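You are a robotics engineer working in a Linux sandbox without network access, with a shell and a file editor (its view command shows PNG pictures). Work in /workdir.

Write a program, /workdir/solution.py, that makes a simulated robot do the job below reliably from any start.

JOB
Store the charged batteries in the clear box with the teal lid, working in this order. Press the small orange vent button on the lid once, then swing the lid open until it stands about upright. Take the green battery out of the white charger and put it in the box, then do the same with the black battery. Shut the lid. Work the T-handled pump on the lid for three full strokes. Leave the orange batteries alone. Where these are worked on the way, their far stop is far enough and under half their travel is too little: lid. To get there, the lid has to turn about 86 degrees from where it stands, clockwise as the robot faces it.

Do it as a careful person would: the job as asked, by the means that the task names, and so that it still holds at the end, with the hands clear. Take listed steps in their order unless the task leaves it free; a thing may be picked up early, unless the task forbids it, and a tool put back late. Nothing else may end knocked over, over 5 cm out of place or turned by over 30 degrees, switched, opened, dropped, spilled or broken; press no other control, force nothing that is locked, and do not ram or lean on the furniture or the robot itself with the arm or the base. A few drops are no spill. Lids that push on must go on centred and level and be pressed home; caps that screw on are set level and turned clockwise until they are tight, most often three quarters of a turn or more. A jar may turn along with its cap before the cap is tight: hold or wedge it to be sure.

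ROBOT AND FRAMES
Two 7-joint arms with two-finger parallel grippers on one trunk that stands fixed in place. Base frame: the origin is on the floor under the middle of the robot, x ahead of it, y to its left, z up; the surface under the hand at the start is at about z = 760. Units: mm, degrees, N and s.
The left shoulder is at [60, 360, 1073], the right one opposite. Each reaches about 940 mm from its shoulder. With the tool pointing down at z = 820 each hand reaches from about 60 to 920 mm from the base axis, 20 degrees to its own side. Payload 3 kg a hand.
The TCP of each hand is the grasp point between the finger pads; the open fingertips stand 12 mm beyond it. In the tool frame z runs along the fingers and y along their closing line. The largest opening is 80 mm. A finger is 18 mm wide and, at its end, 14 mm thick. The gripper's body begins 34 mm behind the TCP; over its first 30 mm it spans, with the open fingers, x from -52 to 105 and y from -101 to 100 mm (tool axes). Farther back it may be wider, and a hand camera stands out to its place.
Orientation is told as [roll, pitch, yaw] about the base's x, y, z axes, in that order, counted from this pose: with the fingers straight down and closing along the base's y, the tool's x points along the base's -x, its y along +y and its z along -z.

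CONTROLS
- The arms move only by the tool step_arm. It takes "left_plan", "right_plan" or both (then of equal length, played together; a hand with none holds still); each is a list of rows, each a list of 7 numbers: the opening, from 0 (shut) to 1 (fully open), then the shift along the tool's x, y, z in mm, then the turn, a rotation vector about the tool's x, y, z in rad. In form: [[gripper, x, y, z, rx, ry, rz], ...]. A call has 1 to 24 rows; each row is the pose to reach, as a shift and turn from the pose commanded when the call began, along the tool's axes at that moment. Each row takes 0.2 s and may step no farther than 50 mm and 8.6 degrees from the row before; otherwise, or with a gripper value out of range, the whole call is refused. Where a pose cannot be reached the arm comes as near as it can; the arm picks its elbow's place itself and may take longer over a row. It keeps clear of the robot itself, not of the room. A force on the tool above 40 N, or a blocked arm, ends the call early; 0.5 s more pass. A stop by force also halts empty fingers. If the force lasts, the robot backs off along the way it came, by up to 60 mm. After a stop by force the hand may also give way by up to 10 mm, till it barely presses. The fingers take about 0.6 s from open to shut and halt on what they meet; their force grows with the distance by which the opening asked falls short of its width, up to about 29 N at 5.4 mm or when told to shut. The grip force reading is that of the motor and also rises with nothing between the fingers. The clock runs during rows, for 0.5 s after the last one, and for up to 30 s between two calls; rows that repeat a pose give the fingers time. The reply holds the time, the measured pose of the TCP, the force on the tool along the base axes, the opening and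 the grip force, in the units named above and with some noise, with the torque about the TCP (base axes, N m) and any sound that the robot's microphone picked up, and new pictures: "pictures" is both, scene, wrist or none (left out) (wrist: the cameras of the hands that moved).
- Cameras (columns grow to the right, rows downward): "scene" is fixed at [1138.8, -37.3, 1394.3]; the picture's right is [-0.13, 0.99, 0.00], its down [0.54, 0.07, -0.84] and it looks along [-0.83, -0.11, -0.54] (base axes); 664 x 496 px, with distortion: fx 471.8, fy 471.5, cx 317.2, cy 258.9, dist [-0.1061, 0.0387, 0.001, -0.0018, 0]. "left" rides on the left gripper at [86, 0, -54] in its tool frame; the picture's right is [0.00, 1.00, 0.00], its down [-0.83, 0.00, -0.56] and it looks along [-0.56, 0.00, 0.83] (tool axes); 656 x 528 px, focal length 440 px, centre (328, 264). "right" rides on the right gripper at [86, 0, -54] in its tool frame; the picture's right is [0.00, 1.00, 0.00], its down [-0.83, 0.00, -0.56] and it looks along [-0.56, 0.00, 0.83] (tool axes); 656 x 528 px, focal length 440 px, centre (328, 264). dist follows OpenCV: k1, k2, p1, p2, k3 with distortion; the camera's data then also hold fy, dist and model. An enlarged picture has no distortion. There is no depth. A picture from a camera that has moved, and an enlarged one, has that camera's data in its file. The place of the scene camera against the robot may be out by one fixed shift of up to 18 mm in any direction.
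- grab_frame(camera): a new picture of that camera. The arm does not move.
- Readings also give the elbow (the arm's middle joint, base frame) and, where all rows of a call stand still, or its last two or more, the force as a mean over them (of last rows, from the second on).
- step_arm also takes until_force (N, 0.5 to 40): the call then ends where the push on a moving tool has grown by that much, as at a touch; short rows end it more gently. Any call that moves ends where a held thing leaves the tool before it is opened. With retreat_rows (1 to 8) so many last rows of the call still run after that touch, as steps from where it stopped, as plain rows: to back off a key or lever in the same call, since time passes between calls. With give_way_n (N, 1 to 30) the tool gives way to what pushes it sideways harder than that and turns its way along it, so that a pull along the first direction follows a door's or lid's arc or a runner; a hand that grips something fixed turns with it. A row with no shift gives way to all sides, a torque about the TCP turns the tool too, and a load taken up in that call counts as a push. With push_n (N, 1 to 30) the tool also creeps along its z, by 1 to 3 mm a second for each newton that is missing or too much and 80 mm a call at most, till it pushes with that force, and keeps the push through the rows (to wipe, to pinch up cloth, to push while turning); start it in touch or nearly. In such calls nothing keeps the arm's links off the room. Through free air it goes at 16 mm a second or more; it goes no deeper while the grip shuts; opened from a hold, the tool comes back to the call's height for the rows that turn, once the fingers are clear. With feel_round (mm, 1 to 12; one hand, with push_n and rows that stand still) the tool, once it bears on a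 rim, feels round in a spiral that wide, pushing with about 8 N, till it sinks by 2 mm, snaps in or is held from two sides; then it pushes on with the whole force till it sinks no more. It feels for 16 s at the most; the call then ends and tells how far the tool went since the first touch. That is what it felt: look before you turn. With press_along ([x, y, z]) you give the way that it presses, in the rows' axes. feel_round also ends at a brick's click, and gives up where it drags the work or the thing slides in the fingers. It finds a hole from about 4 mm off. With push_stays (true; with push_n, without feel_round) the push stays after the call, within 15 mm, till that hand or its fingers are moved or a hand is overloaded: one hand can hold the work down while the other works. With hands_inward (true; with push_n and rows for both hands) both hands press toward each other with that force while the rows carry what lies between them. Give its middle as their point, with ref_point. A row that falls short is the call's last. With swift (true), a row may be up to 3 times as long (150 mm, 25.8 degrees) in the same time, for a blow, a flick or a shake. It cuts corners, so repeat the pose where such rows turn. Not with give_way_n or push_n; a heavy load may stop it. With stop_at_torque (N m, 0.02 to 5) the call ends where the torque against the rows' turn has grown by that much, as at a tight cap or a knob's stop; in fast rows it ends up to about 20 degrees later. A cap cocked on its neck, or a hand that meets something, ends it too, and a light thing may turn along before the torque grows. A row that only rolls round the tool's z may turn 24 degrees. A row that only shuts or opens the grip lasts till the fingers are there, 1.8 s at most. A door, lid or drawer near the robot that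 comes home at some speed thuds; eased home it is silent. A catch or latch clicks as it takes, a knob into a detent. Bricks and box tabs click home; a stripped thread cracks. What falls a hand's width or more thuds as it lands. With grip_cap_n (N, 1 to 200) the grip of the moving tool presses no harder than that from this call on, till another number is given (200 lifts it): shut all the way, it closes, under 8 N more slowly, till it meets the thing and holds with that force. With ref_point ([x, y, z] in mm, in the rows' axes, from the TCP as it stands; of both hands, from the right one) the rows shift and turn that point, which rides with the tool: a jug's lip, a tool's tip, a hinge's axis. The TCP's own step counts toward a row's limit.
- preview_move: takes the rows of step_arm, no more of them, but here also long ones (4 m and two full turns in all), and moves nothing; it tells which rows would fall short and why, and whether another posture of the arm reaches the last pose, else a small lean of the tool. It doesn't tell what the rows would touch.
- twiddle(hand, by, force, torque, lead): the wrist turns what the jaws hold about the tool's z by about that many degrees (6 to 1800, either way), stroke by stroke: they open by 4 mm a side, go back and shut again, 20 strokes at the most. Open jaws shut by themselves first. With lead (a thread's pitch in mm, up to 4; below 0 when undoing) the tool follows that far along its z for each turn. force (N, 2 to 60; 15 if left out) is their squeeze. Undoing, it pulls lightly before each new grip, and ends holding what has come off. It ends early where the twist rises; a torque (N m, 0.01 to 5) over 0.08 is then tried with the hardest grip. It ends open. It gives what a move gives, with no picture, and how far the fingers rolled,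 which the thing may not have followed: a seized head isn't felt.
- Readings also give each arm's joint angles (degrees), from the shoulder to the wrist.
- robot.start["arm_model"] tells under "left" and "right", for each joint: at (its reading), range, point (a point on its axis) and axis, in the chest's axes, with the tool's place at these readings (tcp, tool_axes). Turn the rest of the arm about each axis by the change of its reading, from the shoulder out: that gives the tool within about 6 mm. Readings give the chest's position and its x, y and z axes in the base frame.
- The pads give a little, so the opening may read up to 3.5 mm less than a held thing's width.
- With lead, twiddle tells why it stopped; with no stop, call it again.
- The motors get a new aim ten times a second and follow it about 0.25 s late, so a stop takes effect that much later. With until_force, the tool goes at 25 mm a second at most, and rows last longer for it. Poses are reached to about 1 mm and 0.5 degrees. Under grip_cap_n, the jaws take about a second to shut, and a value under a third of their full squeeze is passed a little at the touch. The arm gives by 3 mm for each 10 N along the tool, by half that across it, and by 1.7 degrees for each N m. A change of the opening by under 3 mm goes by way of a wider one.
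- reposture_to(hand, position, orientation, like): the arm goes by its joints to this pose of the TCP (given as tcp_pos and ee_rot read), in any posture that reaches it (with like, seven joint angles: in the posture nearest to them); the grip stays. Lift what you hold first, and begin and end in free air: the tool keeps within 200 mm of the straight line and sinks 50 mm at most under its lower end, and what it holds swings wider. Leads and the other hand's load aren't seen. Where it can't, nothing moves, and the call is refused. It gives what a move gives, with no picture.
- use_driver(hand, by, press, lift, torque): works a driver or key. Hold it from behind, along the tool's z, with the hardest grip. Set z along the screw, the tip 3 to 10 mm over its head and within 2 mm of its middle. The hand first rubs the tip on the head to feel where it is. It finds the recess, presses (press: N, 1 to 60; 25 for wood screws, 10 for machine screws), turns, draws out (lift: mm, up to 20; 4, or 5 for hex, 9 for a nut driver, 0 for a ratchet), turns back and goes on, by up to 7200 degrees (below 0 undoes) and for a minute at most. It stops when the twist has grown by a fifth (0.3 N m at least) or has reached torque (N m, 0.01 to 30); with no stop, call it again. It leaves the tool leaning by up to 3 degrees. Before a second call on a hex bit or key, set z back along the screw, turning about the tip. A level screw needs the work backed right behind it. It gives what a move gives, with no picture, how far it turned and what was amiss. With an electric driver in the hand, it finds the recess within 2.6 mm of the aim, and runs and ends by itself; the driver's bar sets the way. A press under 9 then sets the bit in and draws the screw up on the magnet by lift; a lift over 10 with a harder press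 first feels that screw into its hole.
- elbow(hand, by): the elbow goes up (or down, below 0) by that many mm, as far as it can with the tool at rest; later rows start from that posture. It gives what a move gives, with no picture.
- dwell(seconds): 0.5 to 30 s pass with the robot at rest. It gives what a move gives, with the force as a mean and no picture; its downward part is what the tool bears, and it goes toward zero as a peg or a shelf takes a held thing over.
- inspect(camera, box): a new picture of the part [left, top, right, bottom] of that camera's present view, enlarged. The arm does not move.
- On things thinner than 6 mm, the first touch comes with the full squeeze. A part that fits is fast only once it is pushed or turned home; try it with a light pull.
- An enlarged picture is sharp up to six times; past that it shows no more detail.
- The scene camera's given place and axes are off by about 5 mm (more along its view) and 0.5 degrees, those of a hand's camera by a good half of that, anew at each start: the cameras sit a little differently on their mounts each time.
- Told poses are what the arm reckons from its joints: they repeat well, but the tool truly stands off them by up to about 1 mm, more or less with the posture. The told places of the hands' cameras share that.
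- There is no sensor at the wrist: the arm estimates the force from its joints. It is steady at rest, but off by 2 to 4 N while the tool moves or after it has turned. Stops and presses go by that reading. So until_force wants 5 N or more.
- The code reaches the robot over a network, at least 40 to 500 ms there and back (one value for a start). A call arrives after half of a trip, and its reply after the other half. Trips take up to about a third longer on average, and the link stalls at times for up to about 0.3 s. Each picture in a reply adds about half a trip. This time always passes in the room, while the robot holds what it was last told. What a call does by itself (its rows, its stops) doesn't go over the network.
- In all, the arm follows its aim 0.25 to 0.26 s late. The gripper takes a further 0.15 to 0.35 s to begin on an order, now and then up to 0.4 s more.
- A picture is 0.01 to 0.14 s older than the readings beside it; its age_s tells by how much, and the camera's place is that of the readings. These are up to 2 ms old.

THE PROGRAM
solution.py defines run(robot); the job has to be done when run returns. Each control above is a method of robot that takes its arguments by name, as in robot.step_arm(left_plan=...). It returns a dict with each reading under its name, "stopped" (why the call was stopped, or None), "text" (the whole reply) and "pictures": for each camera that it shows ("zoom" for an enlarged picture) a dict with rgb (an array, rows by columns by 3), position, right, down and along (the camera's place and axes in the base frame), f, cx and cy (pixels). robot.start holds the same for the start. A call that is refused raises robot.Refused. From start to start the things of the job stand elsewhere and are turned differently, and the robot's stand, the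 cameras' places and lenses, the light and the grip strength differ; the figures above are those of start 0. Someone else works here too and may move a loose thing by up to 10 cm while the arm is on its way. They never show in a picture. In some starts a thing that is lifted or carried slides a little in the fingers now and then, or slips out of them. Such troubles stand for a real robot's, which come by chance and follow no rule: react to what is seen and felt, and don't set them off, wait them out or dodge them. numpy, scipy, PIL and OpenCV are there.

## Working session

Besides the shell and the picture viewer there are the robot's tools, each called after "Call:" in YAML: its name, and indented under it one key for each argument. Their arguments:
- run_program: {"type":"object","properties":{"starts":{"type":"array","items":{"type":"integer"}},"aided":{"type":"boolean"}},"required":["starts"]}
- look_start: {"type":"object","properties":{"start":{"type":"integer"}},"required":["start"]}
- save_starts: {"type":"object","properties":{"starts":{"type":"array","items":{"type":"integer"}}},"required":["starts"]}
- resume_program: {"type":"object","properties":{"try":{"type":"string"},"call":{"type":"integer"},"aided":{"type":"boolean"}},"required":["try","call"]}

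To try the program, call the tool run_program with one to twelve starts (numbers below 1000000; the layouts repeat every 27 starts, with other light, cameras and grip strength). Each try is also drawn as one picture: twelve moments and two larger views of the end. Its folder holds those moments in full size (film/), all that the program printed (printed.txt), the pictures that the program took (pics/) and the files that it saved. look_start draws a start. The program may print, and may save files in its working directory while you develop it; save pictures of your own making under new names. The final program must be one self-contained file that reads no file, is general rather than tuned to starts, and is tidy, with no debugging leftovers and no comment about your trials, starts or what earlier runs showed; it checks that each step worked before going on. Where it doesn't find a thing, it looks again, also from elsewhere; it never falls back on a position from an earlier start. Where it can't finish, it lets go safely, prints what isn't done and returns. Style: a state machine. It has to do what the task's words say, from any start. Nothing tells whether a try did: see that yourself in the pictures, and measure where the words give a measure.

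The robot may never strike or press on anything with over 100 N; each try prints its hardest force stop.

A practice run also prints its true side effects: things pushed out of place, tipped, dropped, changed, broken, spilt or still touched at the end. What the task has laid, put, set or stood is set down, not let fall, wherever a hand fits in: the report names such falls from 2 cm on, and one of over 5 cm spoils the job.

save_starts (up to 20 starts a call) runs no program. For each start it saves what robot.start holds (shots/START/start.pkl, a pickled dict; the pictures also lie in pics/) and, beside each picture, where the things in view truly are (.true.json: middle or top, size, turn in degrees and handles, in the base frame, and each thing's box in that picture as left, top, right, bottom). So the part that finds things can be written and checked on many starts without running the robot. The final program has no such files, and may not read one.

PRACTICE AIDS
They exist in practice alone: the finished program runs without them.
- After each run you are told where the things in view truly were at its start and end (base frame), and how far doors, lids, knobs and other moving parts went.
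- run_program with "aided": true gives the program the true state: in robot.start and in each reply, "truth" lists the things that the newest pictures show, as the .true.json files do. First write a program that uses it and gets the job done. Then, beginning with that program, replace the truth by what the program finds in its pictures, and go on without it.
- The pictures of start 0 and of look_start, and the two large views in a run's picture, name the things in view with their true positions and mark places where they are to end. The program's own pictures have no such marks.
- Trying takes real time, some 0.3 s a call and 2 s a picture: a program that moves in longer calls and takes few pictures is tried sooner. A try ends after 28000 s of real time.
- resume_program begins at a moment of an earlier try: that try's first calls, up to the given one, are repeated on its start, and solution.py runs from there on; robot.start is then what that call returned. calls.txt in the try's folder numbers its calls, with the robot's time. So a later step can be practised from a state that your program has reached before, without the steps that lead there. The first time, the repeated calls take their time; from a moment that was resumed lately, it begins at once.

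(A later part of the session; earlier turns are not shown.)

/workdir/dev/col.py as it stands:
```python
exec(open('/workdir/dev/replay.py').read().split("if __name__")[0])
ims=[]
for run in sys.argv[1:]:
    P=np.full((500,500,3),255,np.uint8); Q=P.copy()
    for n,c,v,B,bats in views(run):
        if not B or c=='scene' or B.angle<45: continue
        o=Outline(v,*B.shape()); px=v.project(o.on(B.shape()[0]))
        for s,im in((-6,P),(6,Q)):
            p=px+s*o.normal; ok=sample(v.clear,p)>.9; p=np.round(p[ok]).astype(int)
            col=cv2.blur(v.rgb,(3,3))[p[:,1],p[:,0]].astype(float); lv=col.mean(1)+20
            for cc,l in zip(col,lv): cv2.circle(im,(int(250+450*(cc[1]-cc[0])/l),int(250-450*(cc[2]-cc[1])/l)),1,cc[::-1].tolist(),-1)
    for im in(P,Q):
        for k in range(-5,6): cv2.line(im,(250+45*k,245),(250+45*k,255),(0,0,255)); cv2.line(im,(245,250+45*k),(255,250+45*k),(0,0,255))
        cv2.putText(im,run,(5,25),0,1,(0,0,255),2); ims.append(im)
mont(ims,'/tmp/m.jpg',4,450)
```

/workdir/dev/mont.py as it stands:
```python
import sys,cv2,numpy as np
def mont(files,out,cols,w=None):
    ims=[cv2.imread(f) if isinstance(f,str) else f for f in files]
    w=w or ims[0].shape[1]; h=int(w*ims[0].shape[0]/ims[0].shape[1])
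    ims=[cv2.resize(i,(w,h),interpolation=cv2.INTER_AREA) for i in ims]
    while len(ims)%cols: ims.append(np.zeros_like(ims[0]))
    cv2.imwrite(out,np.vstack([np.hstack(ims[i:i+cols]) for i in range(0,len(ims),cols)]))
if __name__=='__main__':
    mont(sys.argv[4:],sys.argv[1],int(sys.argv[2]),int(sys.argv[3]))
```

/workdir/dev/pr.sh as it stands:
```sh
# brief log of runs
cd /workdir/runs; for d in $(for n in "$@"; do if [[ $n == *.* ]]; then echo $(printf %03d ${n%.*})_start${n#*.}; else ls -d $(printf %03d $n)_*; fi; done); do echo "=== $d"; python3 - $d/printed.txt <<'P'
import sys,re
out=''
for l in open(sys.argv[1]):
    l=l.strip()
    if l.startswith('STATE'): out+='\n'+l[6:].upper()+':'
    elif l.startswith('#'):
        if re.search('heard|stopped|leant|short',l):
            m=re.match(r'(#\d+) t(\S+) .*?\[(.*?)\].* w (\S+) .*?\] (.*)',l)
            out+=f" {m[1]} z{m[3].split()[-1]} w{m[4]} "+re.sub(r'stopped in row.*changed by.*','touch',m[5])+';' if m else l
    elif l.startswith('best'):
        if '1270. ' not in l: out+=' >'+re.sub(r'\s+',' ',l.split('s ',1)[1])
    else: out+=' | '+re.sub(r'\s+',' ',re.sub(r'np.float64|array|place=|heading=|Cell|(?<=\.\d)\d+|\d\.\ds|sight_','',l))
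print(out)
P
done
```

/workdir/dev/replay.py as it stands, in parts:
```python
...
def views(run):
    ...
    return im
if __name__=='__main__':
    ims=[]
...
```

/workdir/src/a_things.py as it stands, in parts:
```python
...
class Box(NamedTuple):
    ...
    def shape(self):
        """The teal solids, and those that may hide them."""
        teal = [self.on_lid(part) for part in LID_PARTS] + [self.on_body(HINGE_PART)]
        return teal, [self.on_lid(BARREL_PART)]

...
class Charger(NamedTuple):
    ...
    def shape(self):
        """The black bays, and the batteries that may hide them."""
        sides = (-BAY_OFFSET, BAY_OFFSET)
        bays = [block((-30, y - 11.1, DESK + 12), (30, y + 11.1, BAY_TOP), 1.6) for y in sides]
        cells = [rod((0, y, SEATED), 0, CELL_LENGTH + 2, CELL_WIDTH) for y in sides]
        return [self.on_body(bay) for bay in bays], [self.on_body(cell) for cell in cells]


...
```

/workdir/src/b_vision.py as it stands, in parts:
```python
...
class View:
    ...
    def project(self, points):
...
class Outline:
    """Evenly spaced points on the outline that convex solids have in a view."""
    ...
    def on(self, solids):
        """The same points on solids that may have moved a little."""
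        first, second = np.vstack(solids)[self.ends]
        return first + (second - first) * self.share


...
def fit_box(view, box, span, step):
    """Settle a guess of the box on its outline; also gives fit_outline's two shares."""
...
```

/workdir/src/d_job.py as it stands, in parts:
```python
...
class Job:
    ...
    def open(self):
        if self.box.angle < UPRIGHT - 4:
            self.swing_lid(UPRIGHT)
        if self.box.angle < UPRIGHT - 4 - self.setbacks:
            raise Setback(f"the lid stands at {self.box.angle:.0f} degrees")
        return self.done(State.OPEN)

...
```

View /tmp/m.jpg

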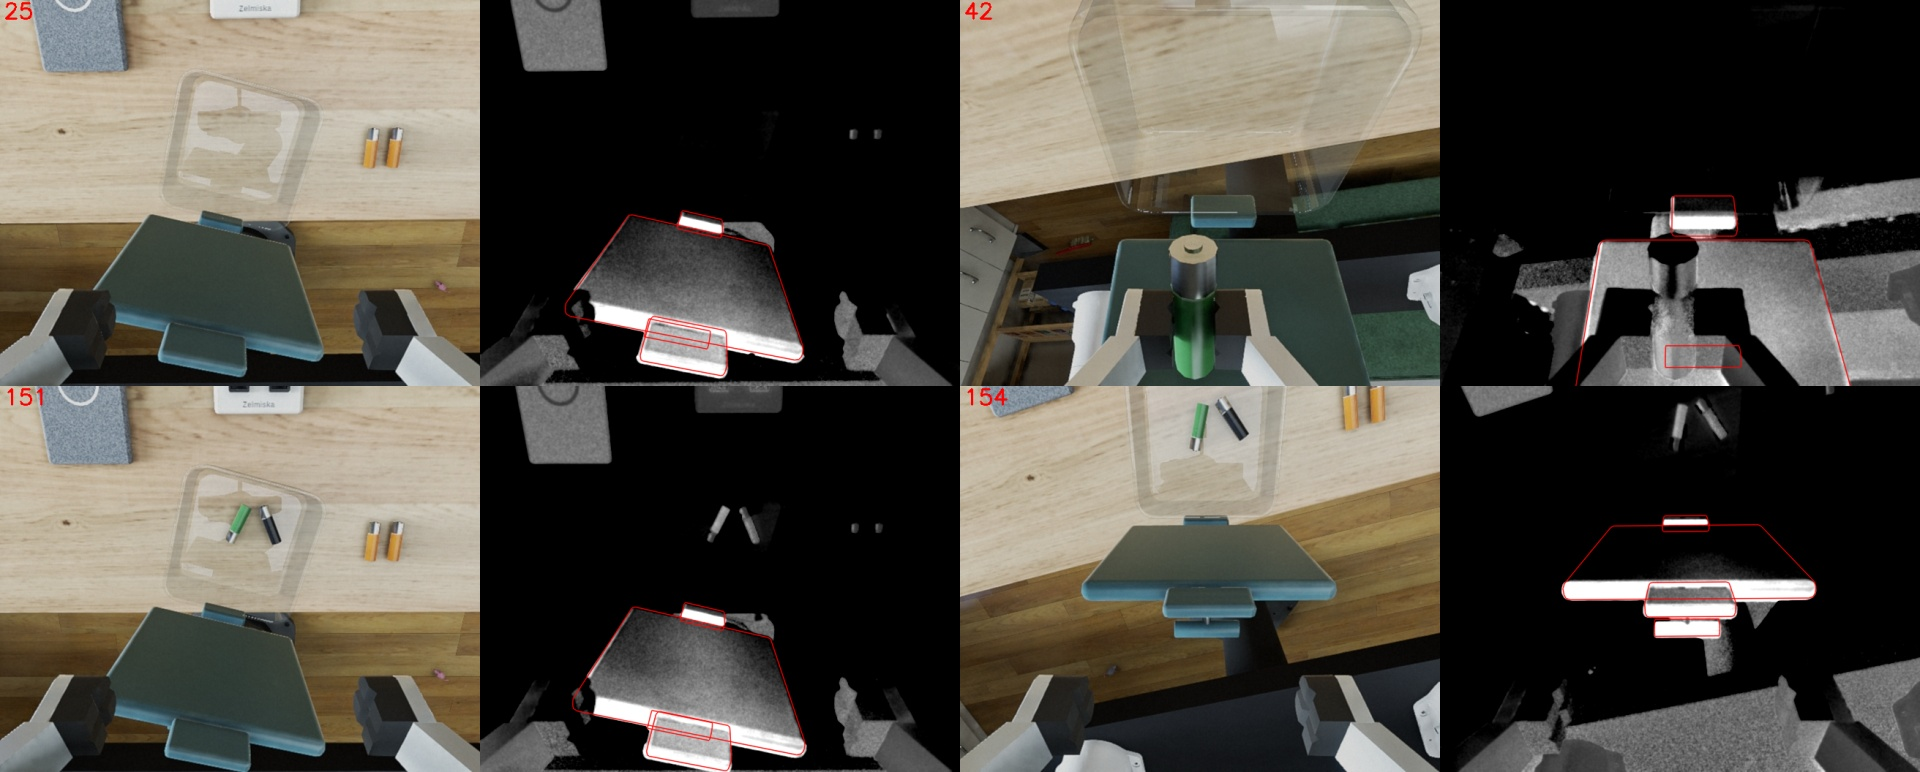

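View /tmp/s.jpg

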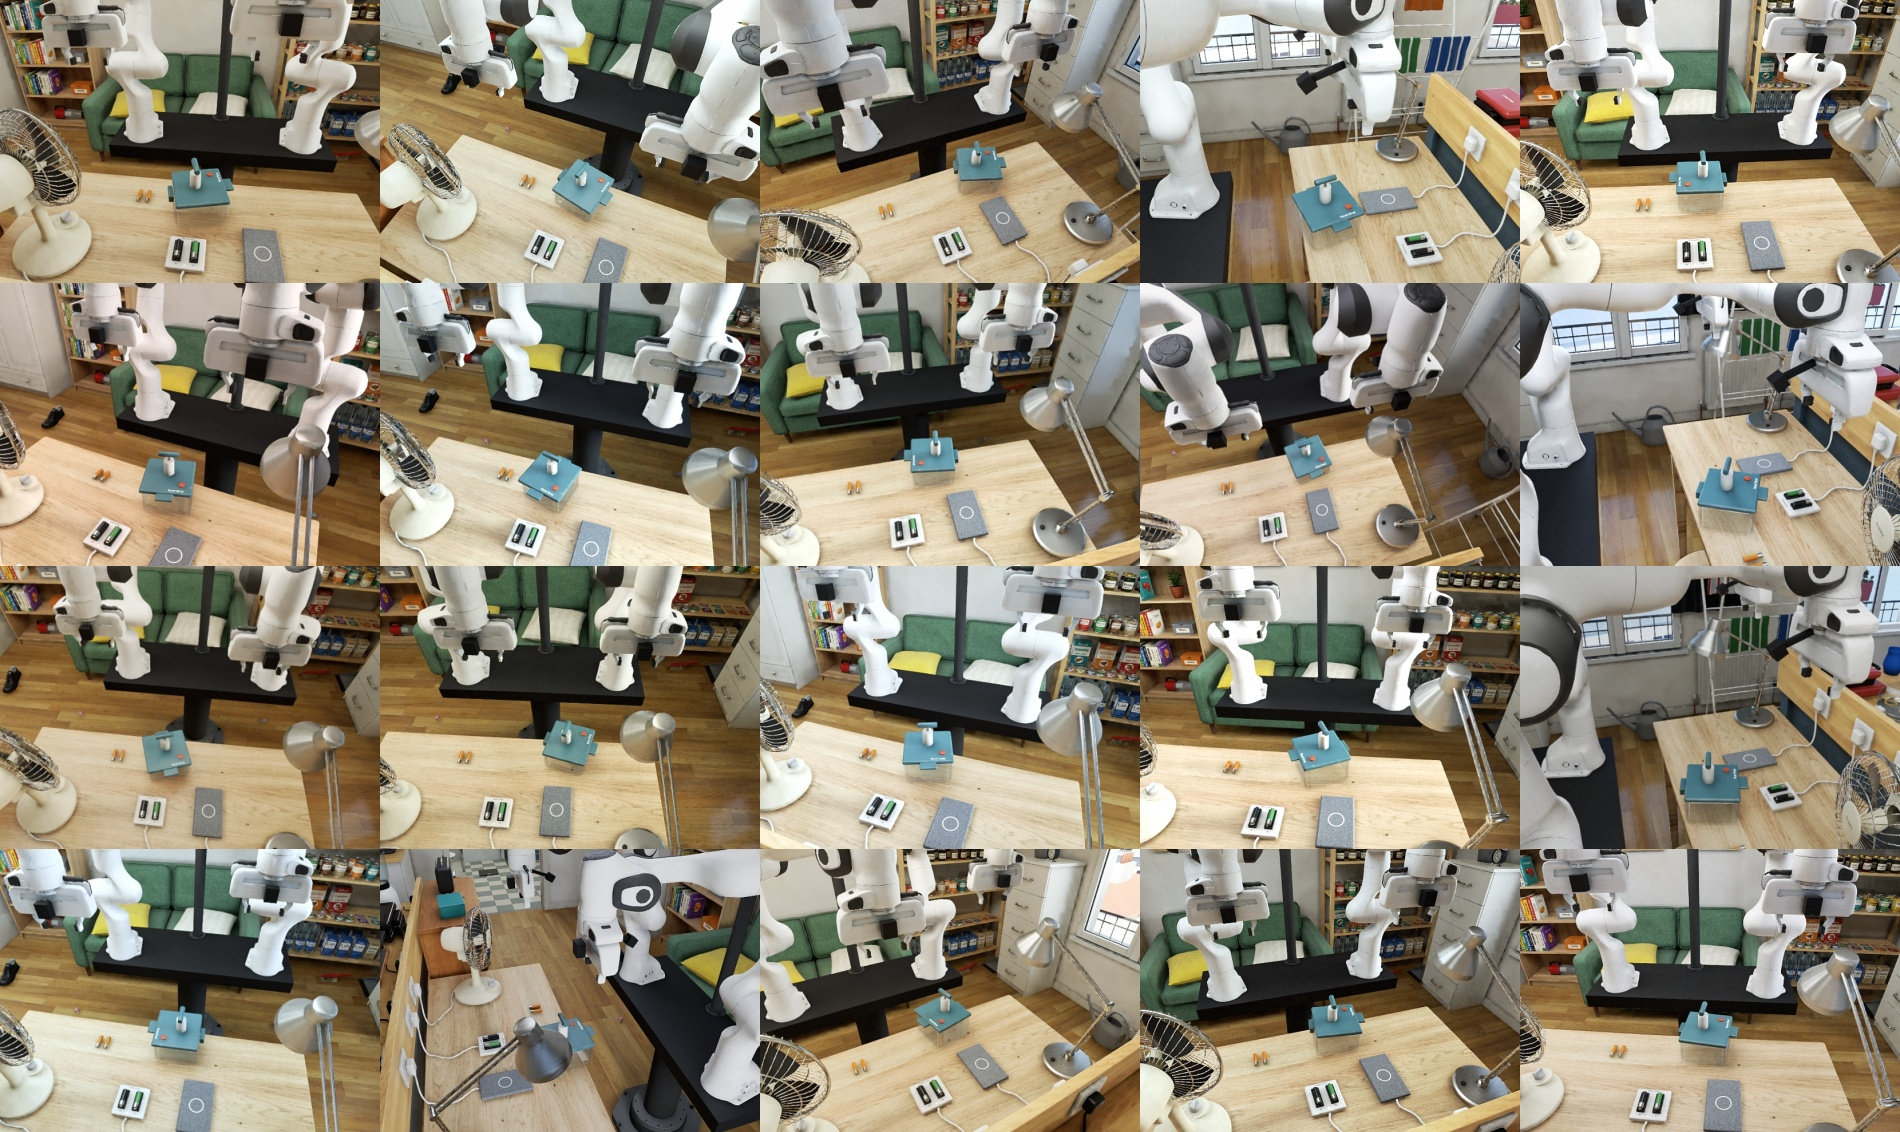

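```bash
cd /workdir && sed -i 's/        for s,im in((-6,P),(6,Q)):/        if not len(px): continue\n        for s,im in((-6,P),(6,Q)):/' dev/col.py && python3 dev/col.py 6 7.1 7.6 7.11
```

```text
(no output)
```

View /tmp/m.jpg

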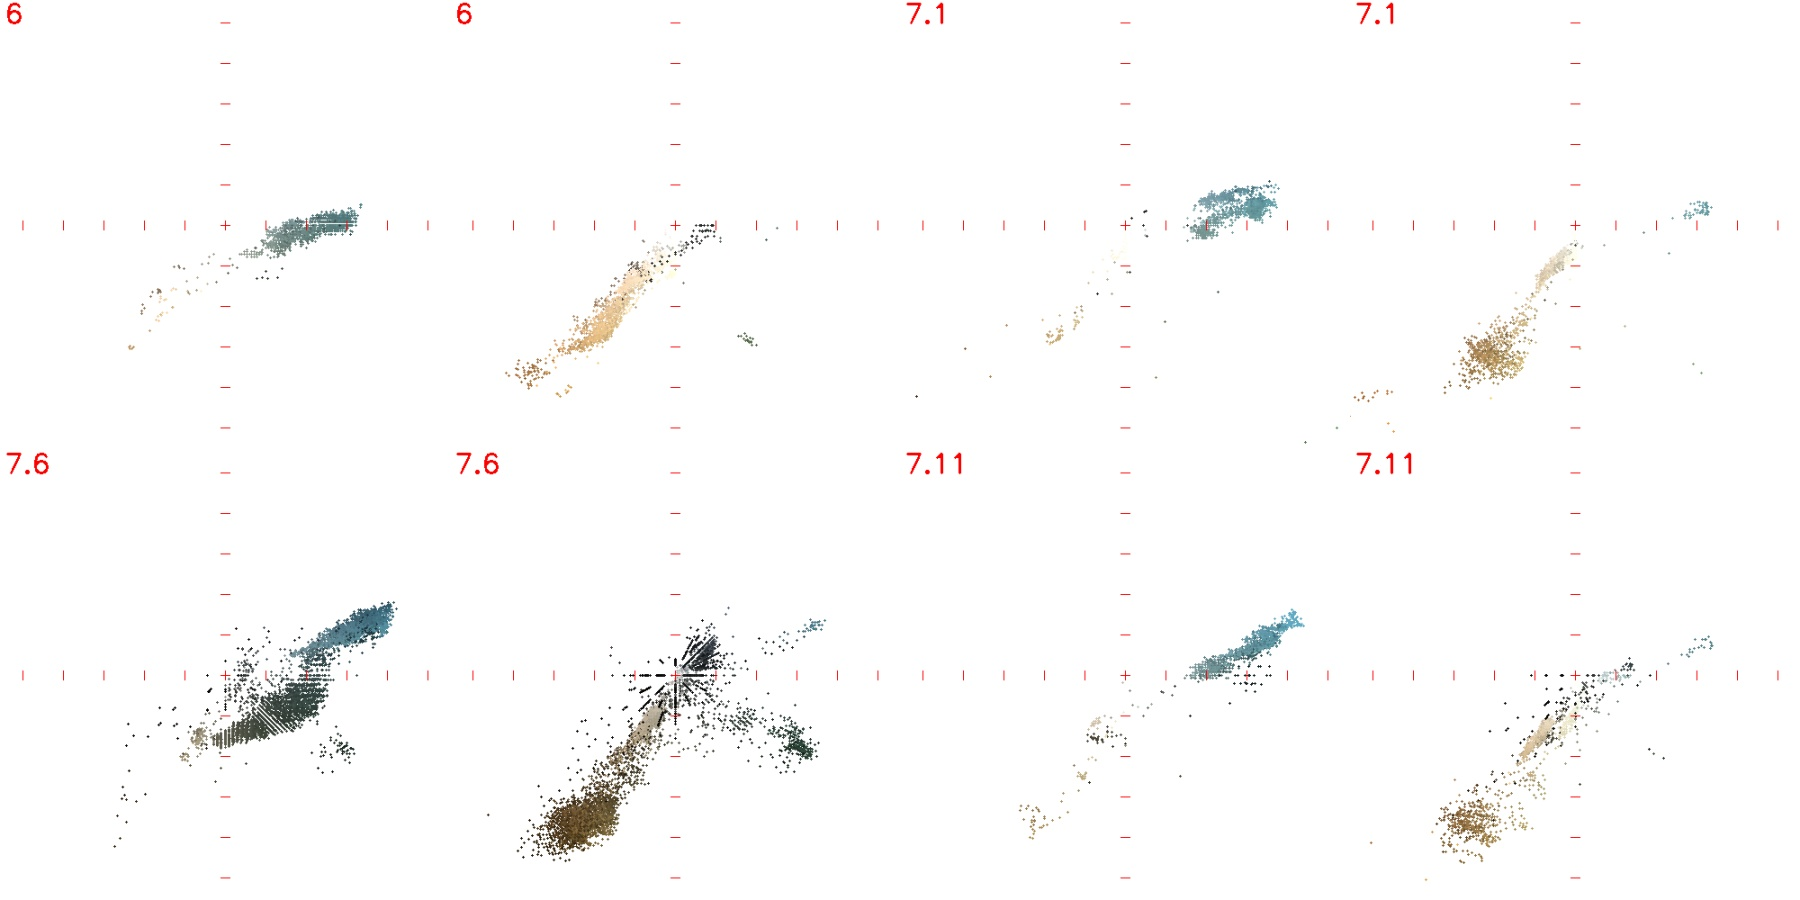

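```bash
cd /workdir && bash dev/pr.sh 7.1 7.11 | cut -c1-420
```

```text
=== 007_start1

PREPARE:
LOCATE: | T lid [551.0, -117.0] 77.3 -0.0 | T battery [790.0, -58.0, 786.0] -90.0 0 | T battery [790.0, -102.0, 786.0] -90.0 0 | locate (([ 542.7, -104.6, 76.6, 0. ]), ([784.5, -69.1, 0.1]))
VENT: >left [583.7 67.6 965. 76.6 0. ] top 1270 >left [527.9 27.5 975. 106.6 -18. ] top 1270 | T lid [551.0, -117.0] 77.3 -0.0 | T battery [590.0, -230.0, 767.0] -90.0 0 | T charger [790.0, -80.0, 772.0] -90.0 0 | T battery [590.0, -260.0, 767.0] -90.0 0 | box [ 550.6 -116.6 77.1 0. ] >left [534.6 15.3 975. 107.1 -18. ] top 975 | T lid [551.0, -117.0] 77.3 -0.0 | box [ 551. -116.5 77.2 0. ] #10 z877.3 w0.0 heard: cli
OPEN: >left [589.9 56.2 965. 77.2 0. ] top 975 | T lid [551.0, -117.0] 77.3 -0.0 | box [ 550.7 -116.1 77.1 0. ] | T lid [549.0, -120.0] 77.3 89.4 | box [ 548.9 -119.1 77.2 89.7] | Done: open the lid.
SEEK: | find_cell ((([790.9, -58.5, 786. ]), (-0.1), seated=True), ([790.9, -80.5, -0.2]))
FETCH: >right [790.9 -58.5 893. 179.8 -4. ] top 1270 | T lid [549.0, -120.0] 77.3 89.4 | find_cell ((([790.7, -59.1, 786. ]), (-0.3), seated=True), ([790.6, -81.1, -0.3])) #29 z794.8 w19.9 touch;
STOW: >right [558.5 -19.7 953. 102.2 -10. ] top 1010 | T lid [549.0, -120.0] 77.3 89.4 | T battery [557.0, -22.0, 944.0] -168.0 6 | T battery [791.0, -102.0, 786.0] -90.0 0 | box [ 548.8 -119.8 77.4 88.5] | T lid [549.0, -120.0] 77.3 89.4 | T battery [557.0, -22.0, 771.0] -167.0 0 | box [ 548.9 -120.2 77. 88.4] | Done: put the green battery in the box.
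SEEK: | find_cell ((([ 792. , -105.1, 786. ]), (-0.3), seated=True), ([792.1, -83.1, -0.4]))
FETCH: >right [ 792. -105.1 893. 179.6 0. ] top 1010 | T lid [549.0, -120.0] 77.3 89.4 | find_cell ((([ 791. , -102.3, 786. ]), (-0.2), seated=True), ([791.1, -80.3, -0.3])) #45 z794.3 w19.9 touch;
STOW: >right [583.5 -26.7 953. 102. -10. ] top 953 | T lid [549.0, -120.0] 77.3 89.4 | T battery [584.0, -30.0, 944.0] -167.0 10 | box [ 548.4 -119.7 76.9 89.5] | T lid [549.0, -120.0] 77.3 89.4 | T battery [584.0, -30.0, 771.0] -168.0 0 | box [ 548.8 -119.8 77. 88.6] | Done: put the black battery in the box.
SHUT: >left [ 550. -114.7 1090.9 77. 0. ] top 1270 | T lid [549.0, -120.0] 77.3 89.4 | box [ 549.5 -118.6 77.2 89.8] | T lid [550.0, -119.0] 77.3 0.3 | T battery [558.0, -22.0, 771.0] -168.0 0 | T battery [584.0, -29.0, 771.0] -167.0 0 | box [ 550.2 -119.1 77.5 0. ] | Done: shut the lid.
PUMP: >left [ 566. -47.9 1015. 167.5 0. ] top 1015 | T lid [550.0, -119.0] 77.3 0.3 | box [ 550.3 -119.4 77.4 0. ] #75 z975.0 w14.7 heard: thud; #77 z975.0 w14.7 heard: thud; #79 z974.9 w14.7 heard: thud; | T lid [550.0, -119.0] 77.3 -0.0 | box [ 550.1 -119.3 77.5 0. ] | Done: work the pump for three strokes.
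FINISH: | The job is done.
=== 007_start11

PREPARE:
LOCATE: | T lid [482.0, 70.0] 75.5 -0.0 | T battery [740.0, -58.0, 786.0] -90.0 0 | T battery [740.0, -102.0, 786.0] -90.0 0 | locate (([470.8, 63.5, 75.5, 0. ]), ([732.4, -89.3, 0.3]))
VENT: >left [515. 234.8 965. 75.5 0. ] top 1270 >left [458.4 195.7 975. 105.5 -18. ] top 1270 | T lid [482.0, 70.0] 75.5 -0.0 | T charger [740.0, -80.0, 772.0] -90.0 0 | box [483.4 70.5 75.6 0. ] >left [471. 202.8 975. 105.6 -18. ] top 975 | T lid [482.0, 70.0] 75.5 -0.0 | box [483. 70.6 75.5 0. ] #10 z877.2 w0.0 heard: click touch; | Done: press the vent button. | T lid [482.0, 70.0] 75.5 -0.0 | box [483. 70.6 75.5 
OPEN: >left [527.2 242. 965. 75.5 0. ] top 975 | T lid [482.0, 70.0] 75.5 -0.0 | box [483.1 70. 75.4 0. ] | T lid [482.0, 68.0] 75.5 89.5 | T battery [540.0, -230.0, 767.0] -90.0 0 | box [482.9 68. 75.5 89.6] | Done: open the lid.
SEEK: | find_cell ((([744. , -60.2, 786. ]), (-0.0), seated=True), ([744. , -82.2, -0. ]))
FETCH: >left [744. -60.2 893. 180. -16. ] top 1100 | T lid [482.0, 68.0] 75.5 89.5 | T battery [540.0, -260.0, 767.0] -90.0 0 | find_cell ((([740.1, -58.6, 786. ]), (-0.0), seated=True), ([740. , -80.6, -0.1])) #26 z795.9 w20.2 touch;
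STOW: >left [495.4 167.1 953. 100.5 -10. ] top 1100 | T lid [482.0, 68.0] 75.5 89.5 | T battery [495.0, 168.0, 942.0] -169.0 6 | box [481.4 67.8 75.5 89.1] | T lid [482.0, 68.0] 75.5 89.5 | T battery [474.0, 168.0, 771.0] 1.0 180 | box [482. 67.8 75.4 87.8] | Done: put the green battery in the box.
SEEK: | find_cell ((([744.2, -62.7, 786. ]), (-0.0), seated=True), ([744.2, -84.7, -0.1]))
FETCH: >right [744.2 -62.7 893. 179.9 0. ] top 1270 | T lid [482.0, 68.0] 75.5 89.5 | find_cell ((([ 741.3, -102.3, 786. ]), (0.3), seated=True), ([741.2, -80.3, 0.4])) >right [ 741.3 -102.3 893. 180.4 -4. ] top 953 | T lid [482.0, 68.0] 75.5 89.5 | find_cell ((([ 741.2, -101.6, 786. ]), (0.4), seated=True), ([741. , -79.6, 0.5])) #48 z795.0 w20.2 touch;
STOW: >right [522.6 173. 953. 410.4 -20. ] top 1010 | T lid [482.0, 68.0] 75.5 89.5 | T battery [520.0, 171.0, 943.0] 140.0 16 | T charger [739.0, -81.0, 772.0] -90.0 0 | box [481.7 66.3 75.5 88.7] | T lid [482.0, 68.0] 75.5 89.5 | T battery [519.0, 169.0, 771.0] 141.0 0 | box [481.3 67.1 75. 86.9] | Done: put the black battery in the box.
SHUT: >left [ 484.1 77.4 1090.7 75. 0. ] top 1270 | T lid [482.0, 68.0] 75.5 89.5 | box [482.5 69.2 75.4 89.9] | T lid [482.0, 68.0] 75.5 0.6 | T battery [475.0, 168.0, 771.0] 1.0 180 | box [482.6 68.3 75.6 0. ] | Done: shut the lid.
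PUMP: >left [ 500.7 139. 1015. 165.6 0. ] top 1015 | T lid [482.0, 68.0] 75.5 0.6 | box [483.4 68. 75.7 0. ] #78 z974.9 w14.8 heard: thud; #80 z974.9 w14.8 heard: thud; #82 z975.0 w14.8 heard: thud; | T lid [483.0, 69.0] 75.5 -0.0 | T battery [475.0, 169.0, 771.0] 1.0 180 | T battery [519.0, 170.0, 771.0] 141.0 0 | box [483. 68.7 75.7 0. ] | Done: work the pump for three strokes.
FINISH: | The job is done.
```

```bash
cd /workdir && cat > /tmp/t1.py <<'E'
exec(open('/workdir/dev/replay.py').read().split("if __name__")[0])
def newmap(rgb):
    rgb = cv2.GaussianBlur(np.asarray(rgb, np.float32), (0, 0), 0.9)
    red, green, blue = cv2.split(rgb)
    level = (red + green + blue) / 3 + 20
    t=(green-red+0.35*(green-blue))/level
    cast=np.median(t[level>np.percentile(level,60)])
    t=t-cast
    return np.clip(t/0.22+0.2,0,1),cast
ims=[]
for run,ns in(('7.6',(25,42,154,22,114)),('6',range(20,60)),('7.11',range(20,40))):
  for n,c,v,B,bats in views(run):
    if n not in ns or not B or c=='scene': continue
    im=v.rgb[:,:,::-1].copy(); m,cast=newmap(v.rgb); t=cv2.cvtColor((m*255).astype(np.uint8),cv2.COLOR_GRAY2BGR)
    a=fit_box(v,B,9,3); v.teal=m; b=fit_box(v,B,9,3)
    print(run,n,round(cast,3),np.array(a[0])-B,round(a[1],2),'->',np.array(b[0])-B,round(b[1],2),round(b[2],2))
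    cv2.putText(im,str(n),(5,25),0,1,(0,0,255),2); ims+=[im,t]
mont(ims[:24],'/tmp/m.jpg',6,330)
E
python3 /tmp/t1.py
```

```text
7.6 22 -0.014 [-2.5  1.2 -0.1 -0.6] 0.46 -> [-3.1  0.3 -0.1 -0.6] 0.6 1.0
7.6 25 -0.019 [ 0.4 -0.3 -1.1  0.8] 0.62 -> [-0.6 -1.1 -0.5  0.7] 0.83 0.88
7.6 42 -0.012 [-2.8  2.6  0.3 -4.1] 0.44 -> [ 0.4 -0.2 -0.7  0.2] 0.47 0.4
7.6 114 -0.012 [-3.5  1.4  0.4 -3.2] 0.55 -> [-0.3 -0.2  0.9 -2.9] 0.58 0.51
7.6 154 -0.015 [-2.6  0.4 -0.5 -0.5] 0.61 -> [-2.5  0.1 -0.4 -0.4] 0.73 1.0
6 20 -0.055 [-0.2  0.3  0.3  0.2] 0.98 -> [0.  1.2 0.2 0.6] 0.91 1.0
6 21 -0.055 [0.  1.2 0.2 0.6] 0.91 -> [-0.   1.2  0.3  0.6] 0.91 1.0
6 26 -0.062 [-9. -9.  0.  0.] 0.0 -> [-9. -9.  0.  0.] 0.0 0.0
6 35 -0.051 [ 0.4 -0.2  0.3 -0.6] 0.89 -> [ 0.1  1.1  0.3 -0.6] 0.89 0.28
6 41 -0.048 [ 0.3  0.2  0.2 -0.3] 0.95 -> [ 0.1  1.3  0.2 -0.5] 0.96 0.43
6 42 -0.054 [ 0.1  1.3  0.2 -0.5] 0.96 -> [ 0.   1.4  0.2 -0.5] 0.96 0.43
6 48 -0.075 [-9.  0.  0.  0.] 0.0 -> [-0.   1.8 -0.4  0.3] 0.62 0.07
6 58 -0.07 [-0.5 -0.8  0.5 -0.5] 0.81 -> [-0.6  0.6  0.3 -0.8] 0.87 0.22
7.11 21 -0.031 [ 0.9  0.  -0.   0.1] 0.77 -> [1.3 0.2 0.1 0.4] 0.65 1.0
7.11 23 -0.038 [0. 0. 0. 0.] 0.0 -> [0. 0. 0. 0.] 0.0 0.0
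7.11 32 -0.032 [-0.6 -0.2 -0.  -0.5] 0.65 -> [-0.6  0.5 -0.1 -0.4] 0.67 0.29
7.11 38 -0.034 [-0.  -0.2 -0.2 -1.7] 0.94 -> [-0.1  0.6 -0.2 -1.3] 0.94 0.43
```

View /tmp/m.jpg

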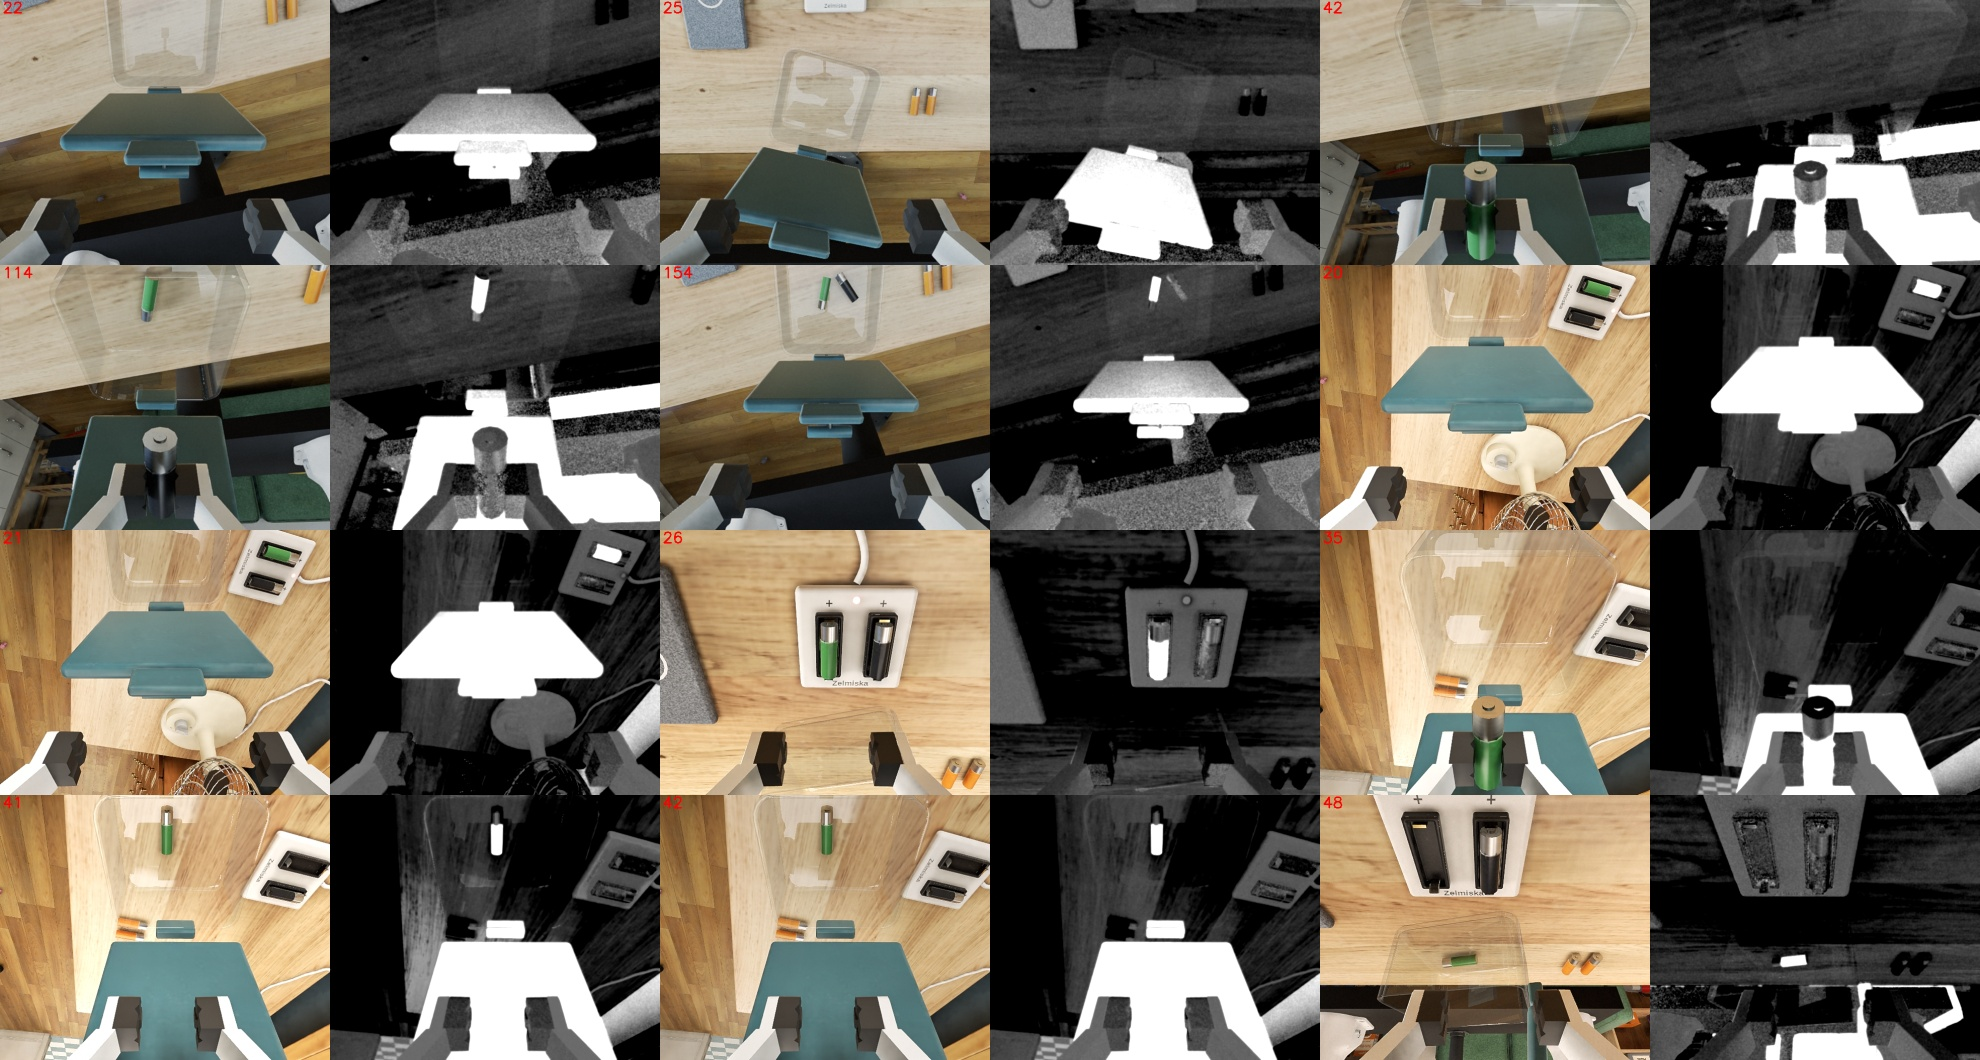

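```bash
cd /workdir && cat > /tmp/t2.py <<'E'
exec(open('/tmp/t1.py').read().split("ims=[]")[0])
ims=[]
for run,ns in(('7.6',(22,42)),('7.11',(21,32))):
  for n,c,v,B,bats in views(run):
    if n not in ns or not B or c=='scene': continue
    v.teal,cast=newmap(v.rgb); b=fit_box(v,B,9,3)
    print(v.hand.mount.place,v.hand.mount.match, v.pic.get('dist'),v.pic['f'])
    o=Outline(v,*b[0].shape()); px=v.project(o.on(b[0].shape()[0]))
    im=cv2.resize(v.rgb[:,:,::-1],None,fx=1.5,fy=1.5,interpolation=cv2.INTER_CUBIC); im=(255*(im/255.)**.7).astype(np.uint8)
    for p in px: cv2.circle(im,tuple(np.round((p+.5)*1.5-.5).astype(int)),1,(0,0,255),-1)
    ims.append(im)
mont(ims,'/tmp/m.jpg',2,984)
E
python3 /tmp/t2.py
```

```text
[ 88.4   1.7 -55.8] 0.8591549295774648 None 439.7
[ 88.4   1.7 -55.8] 0.8591549295774648 None 439.7
[ 86.    3.1 -57.6] 0.8584905660377359 None 439.7
[ 86.    3.1 -57.6] 0.8584905660377359 None 439.7
```

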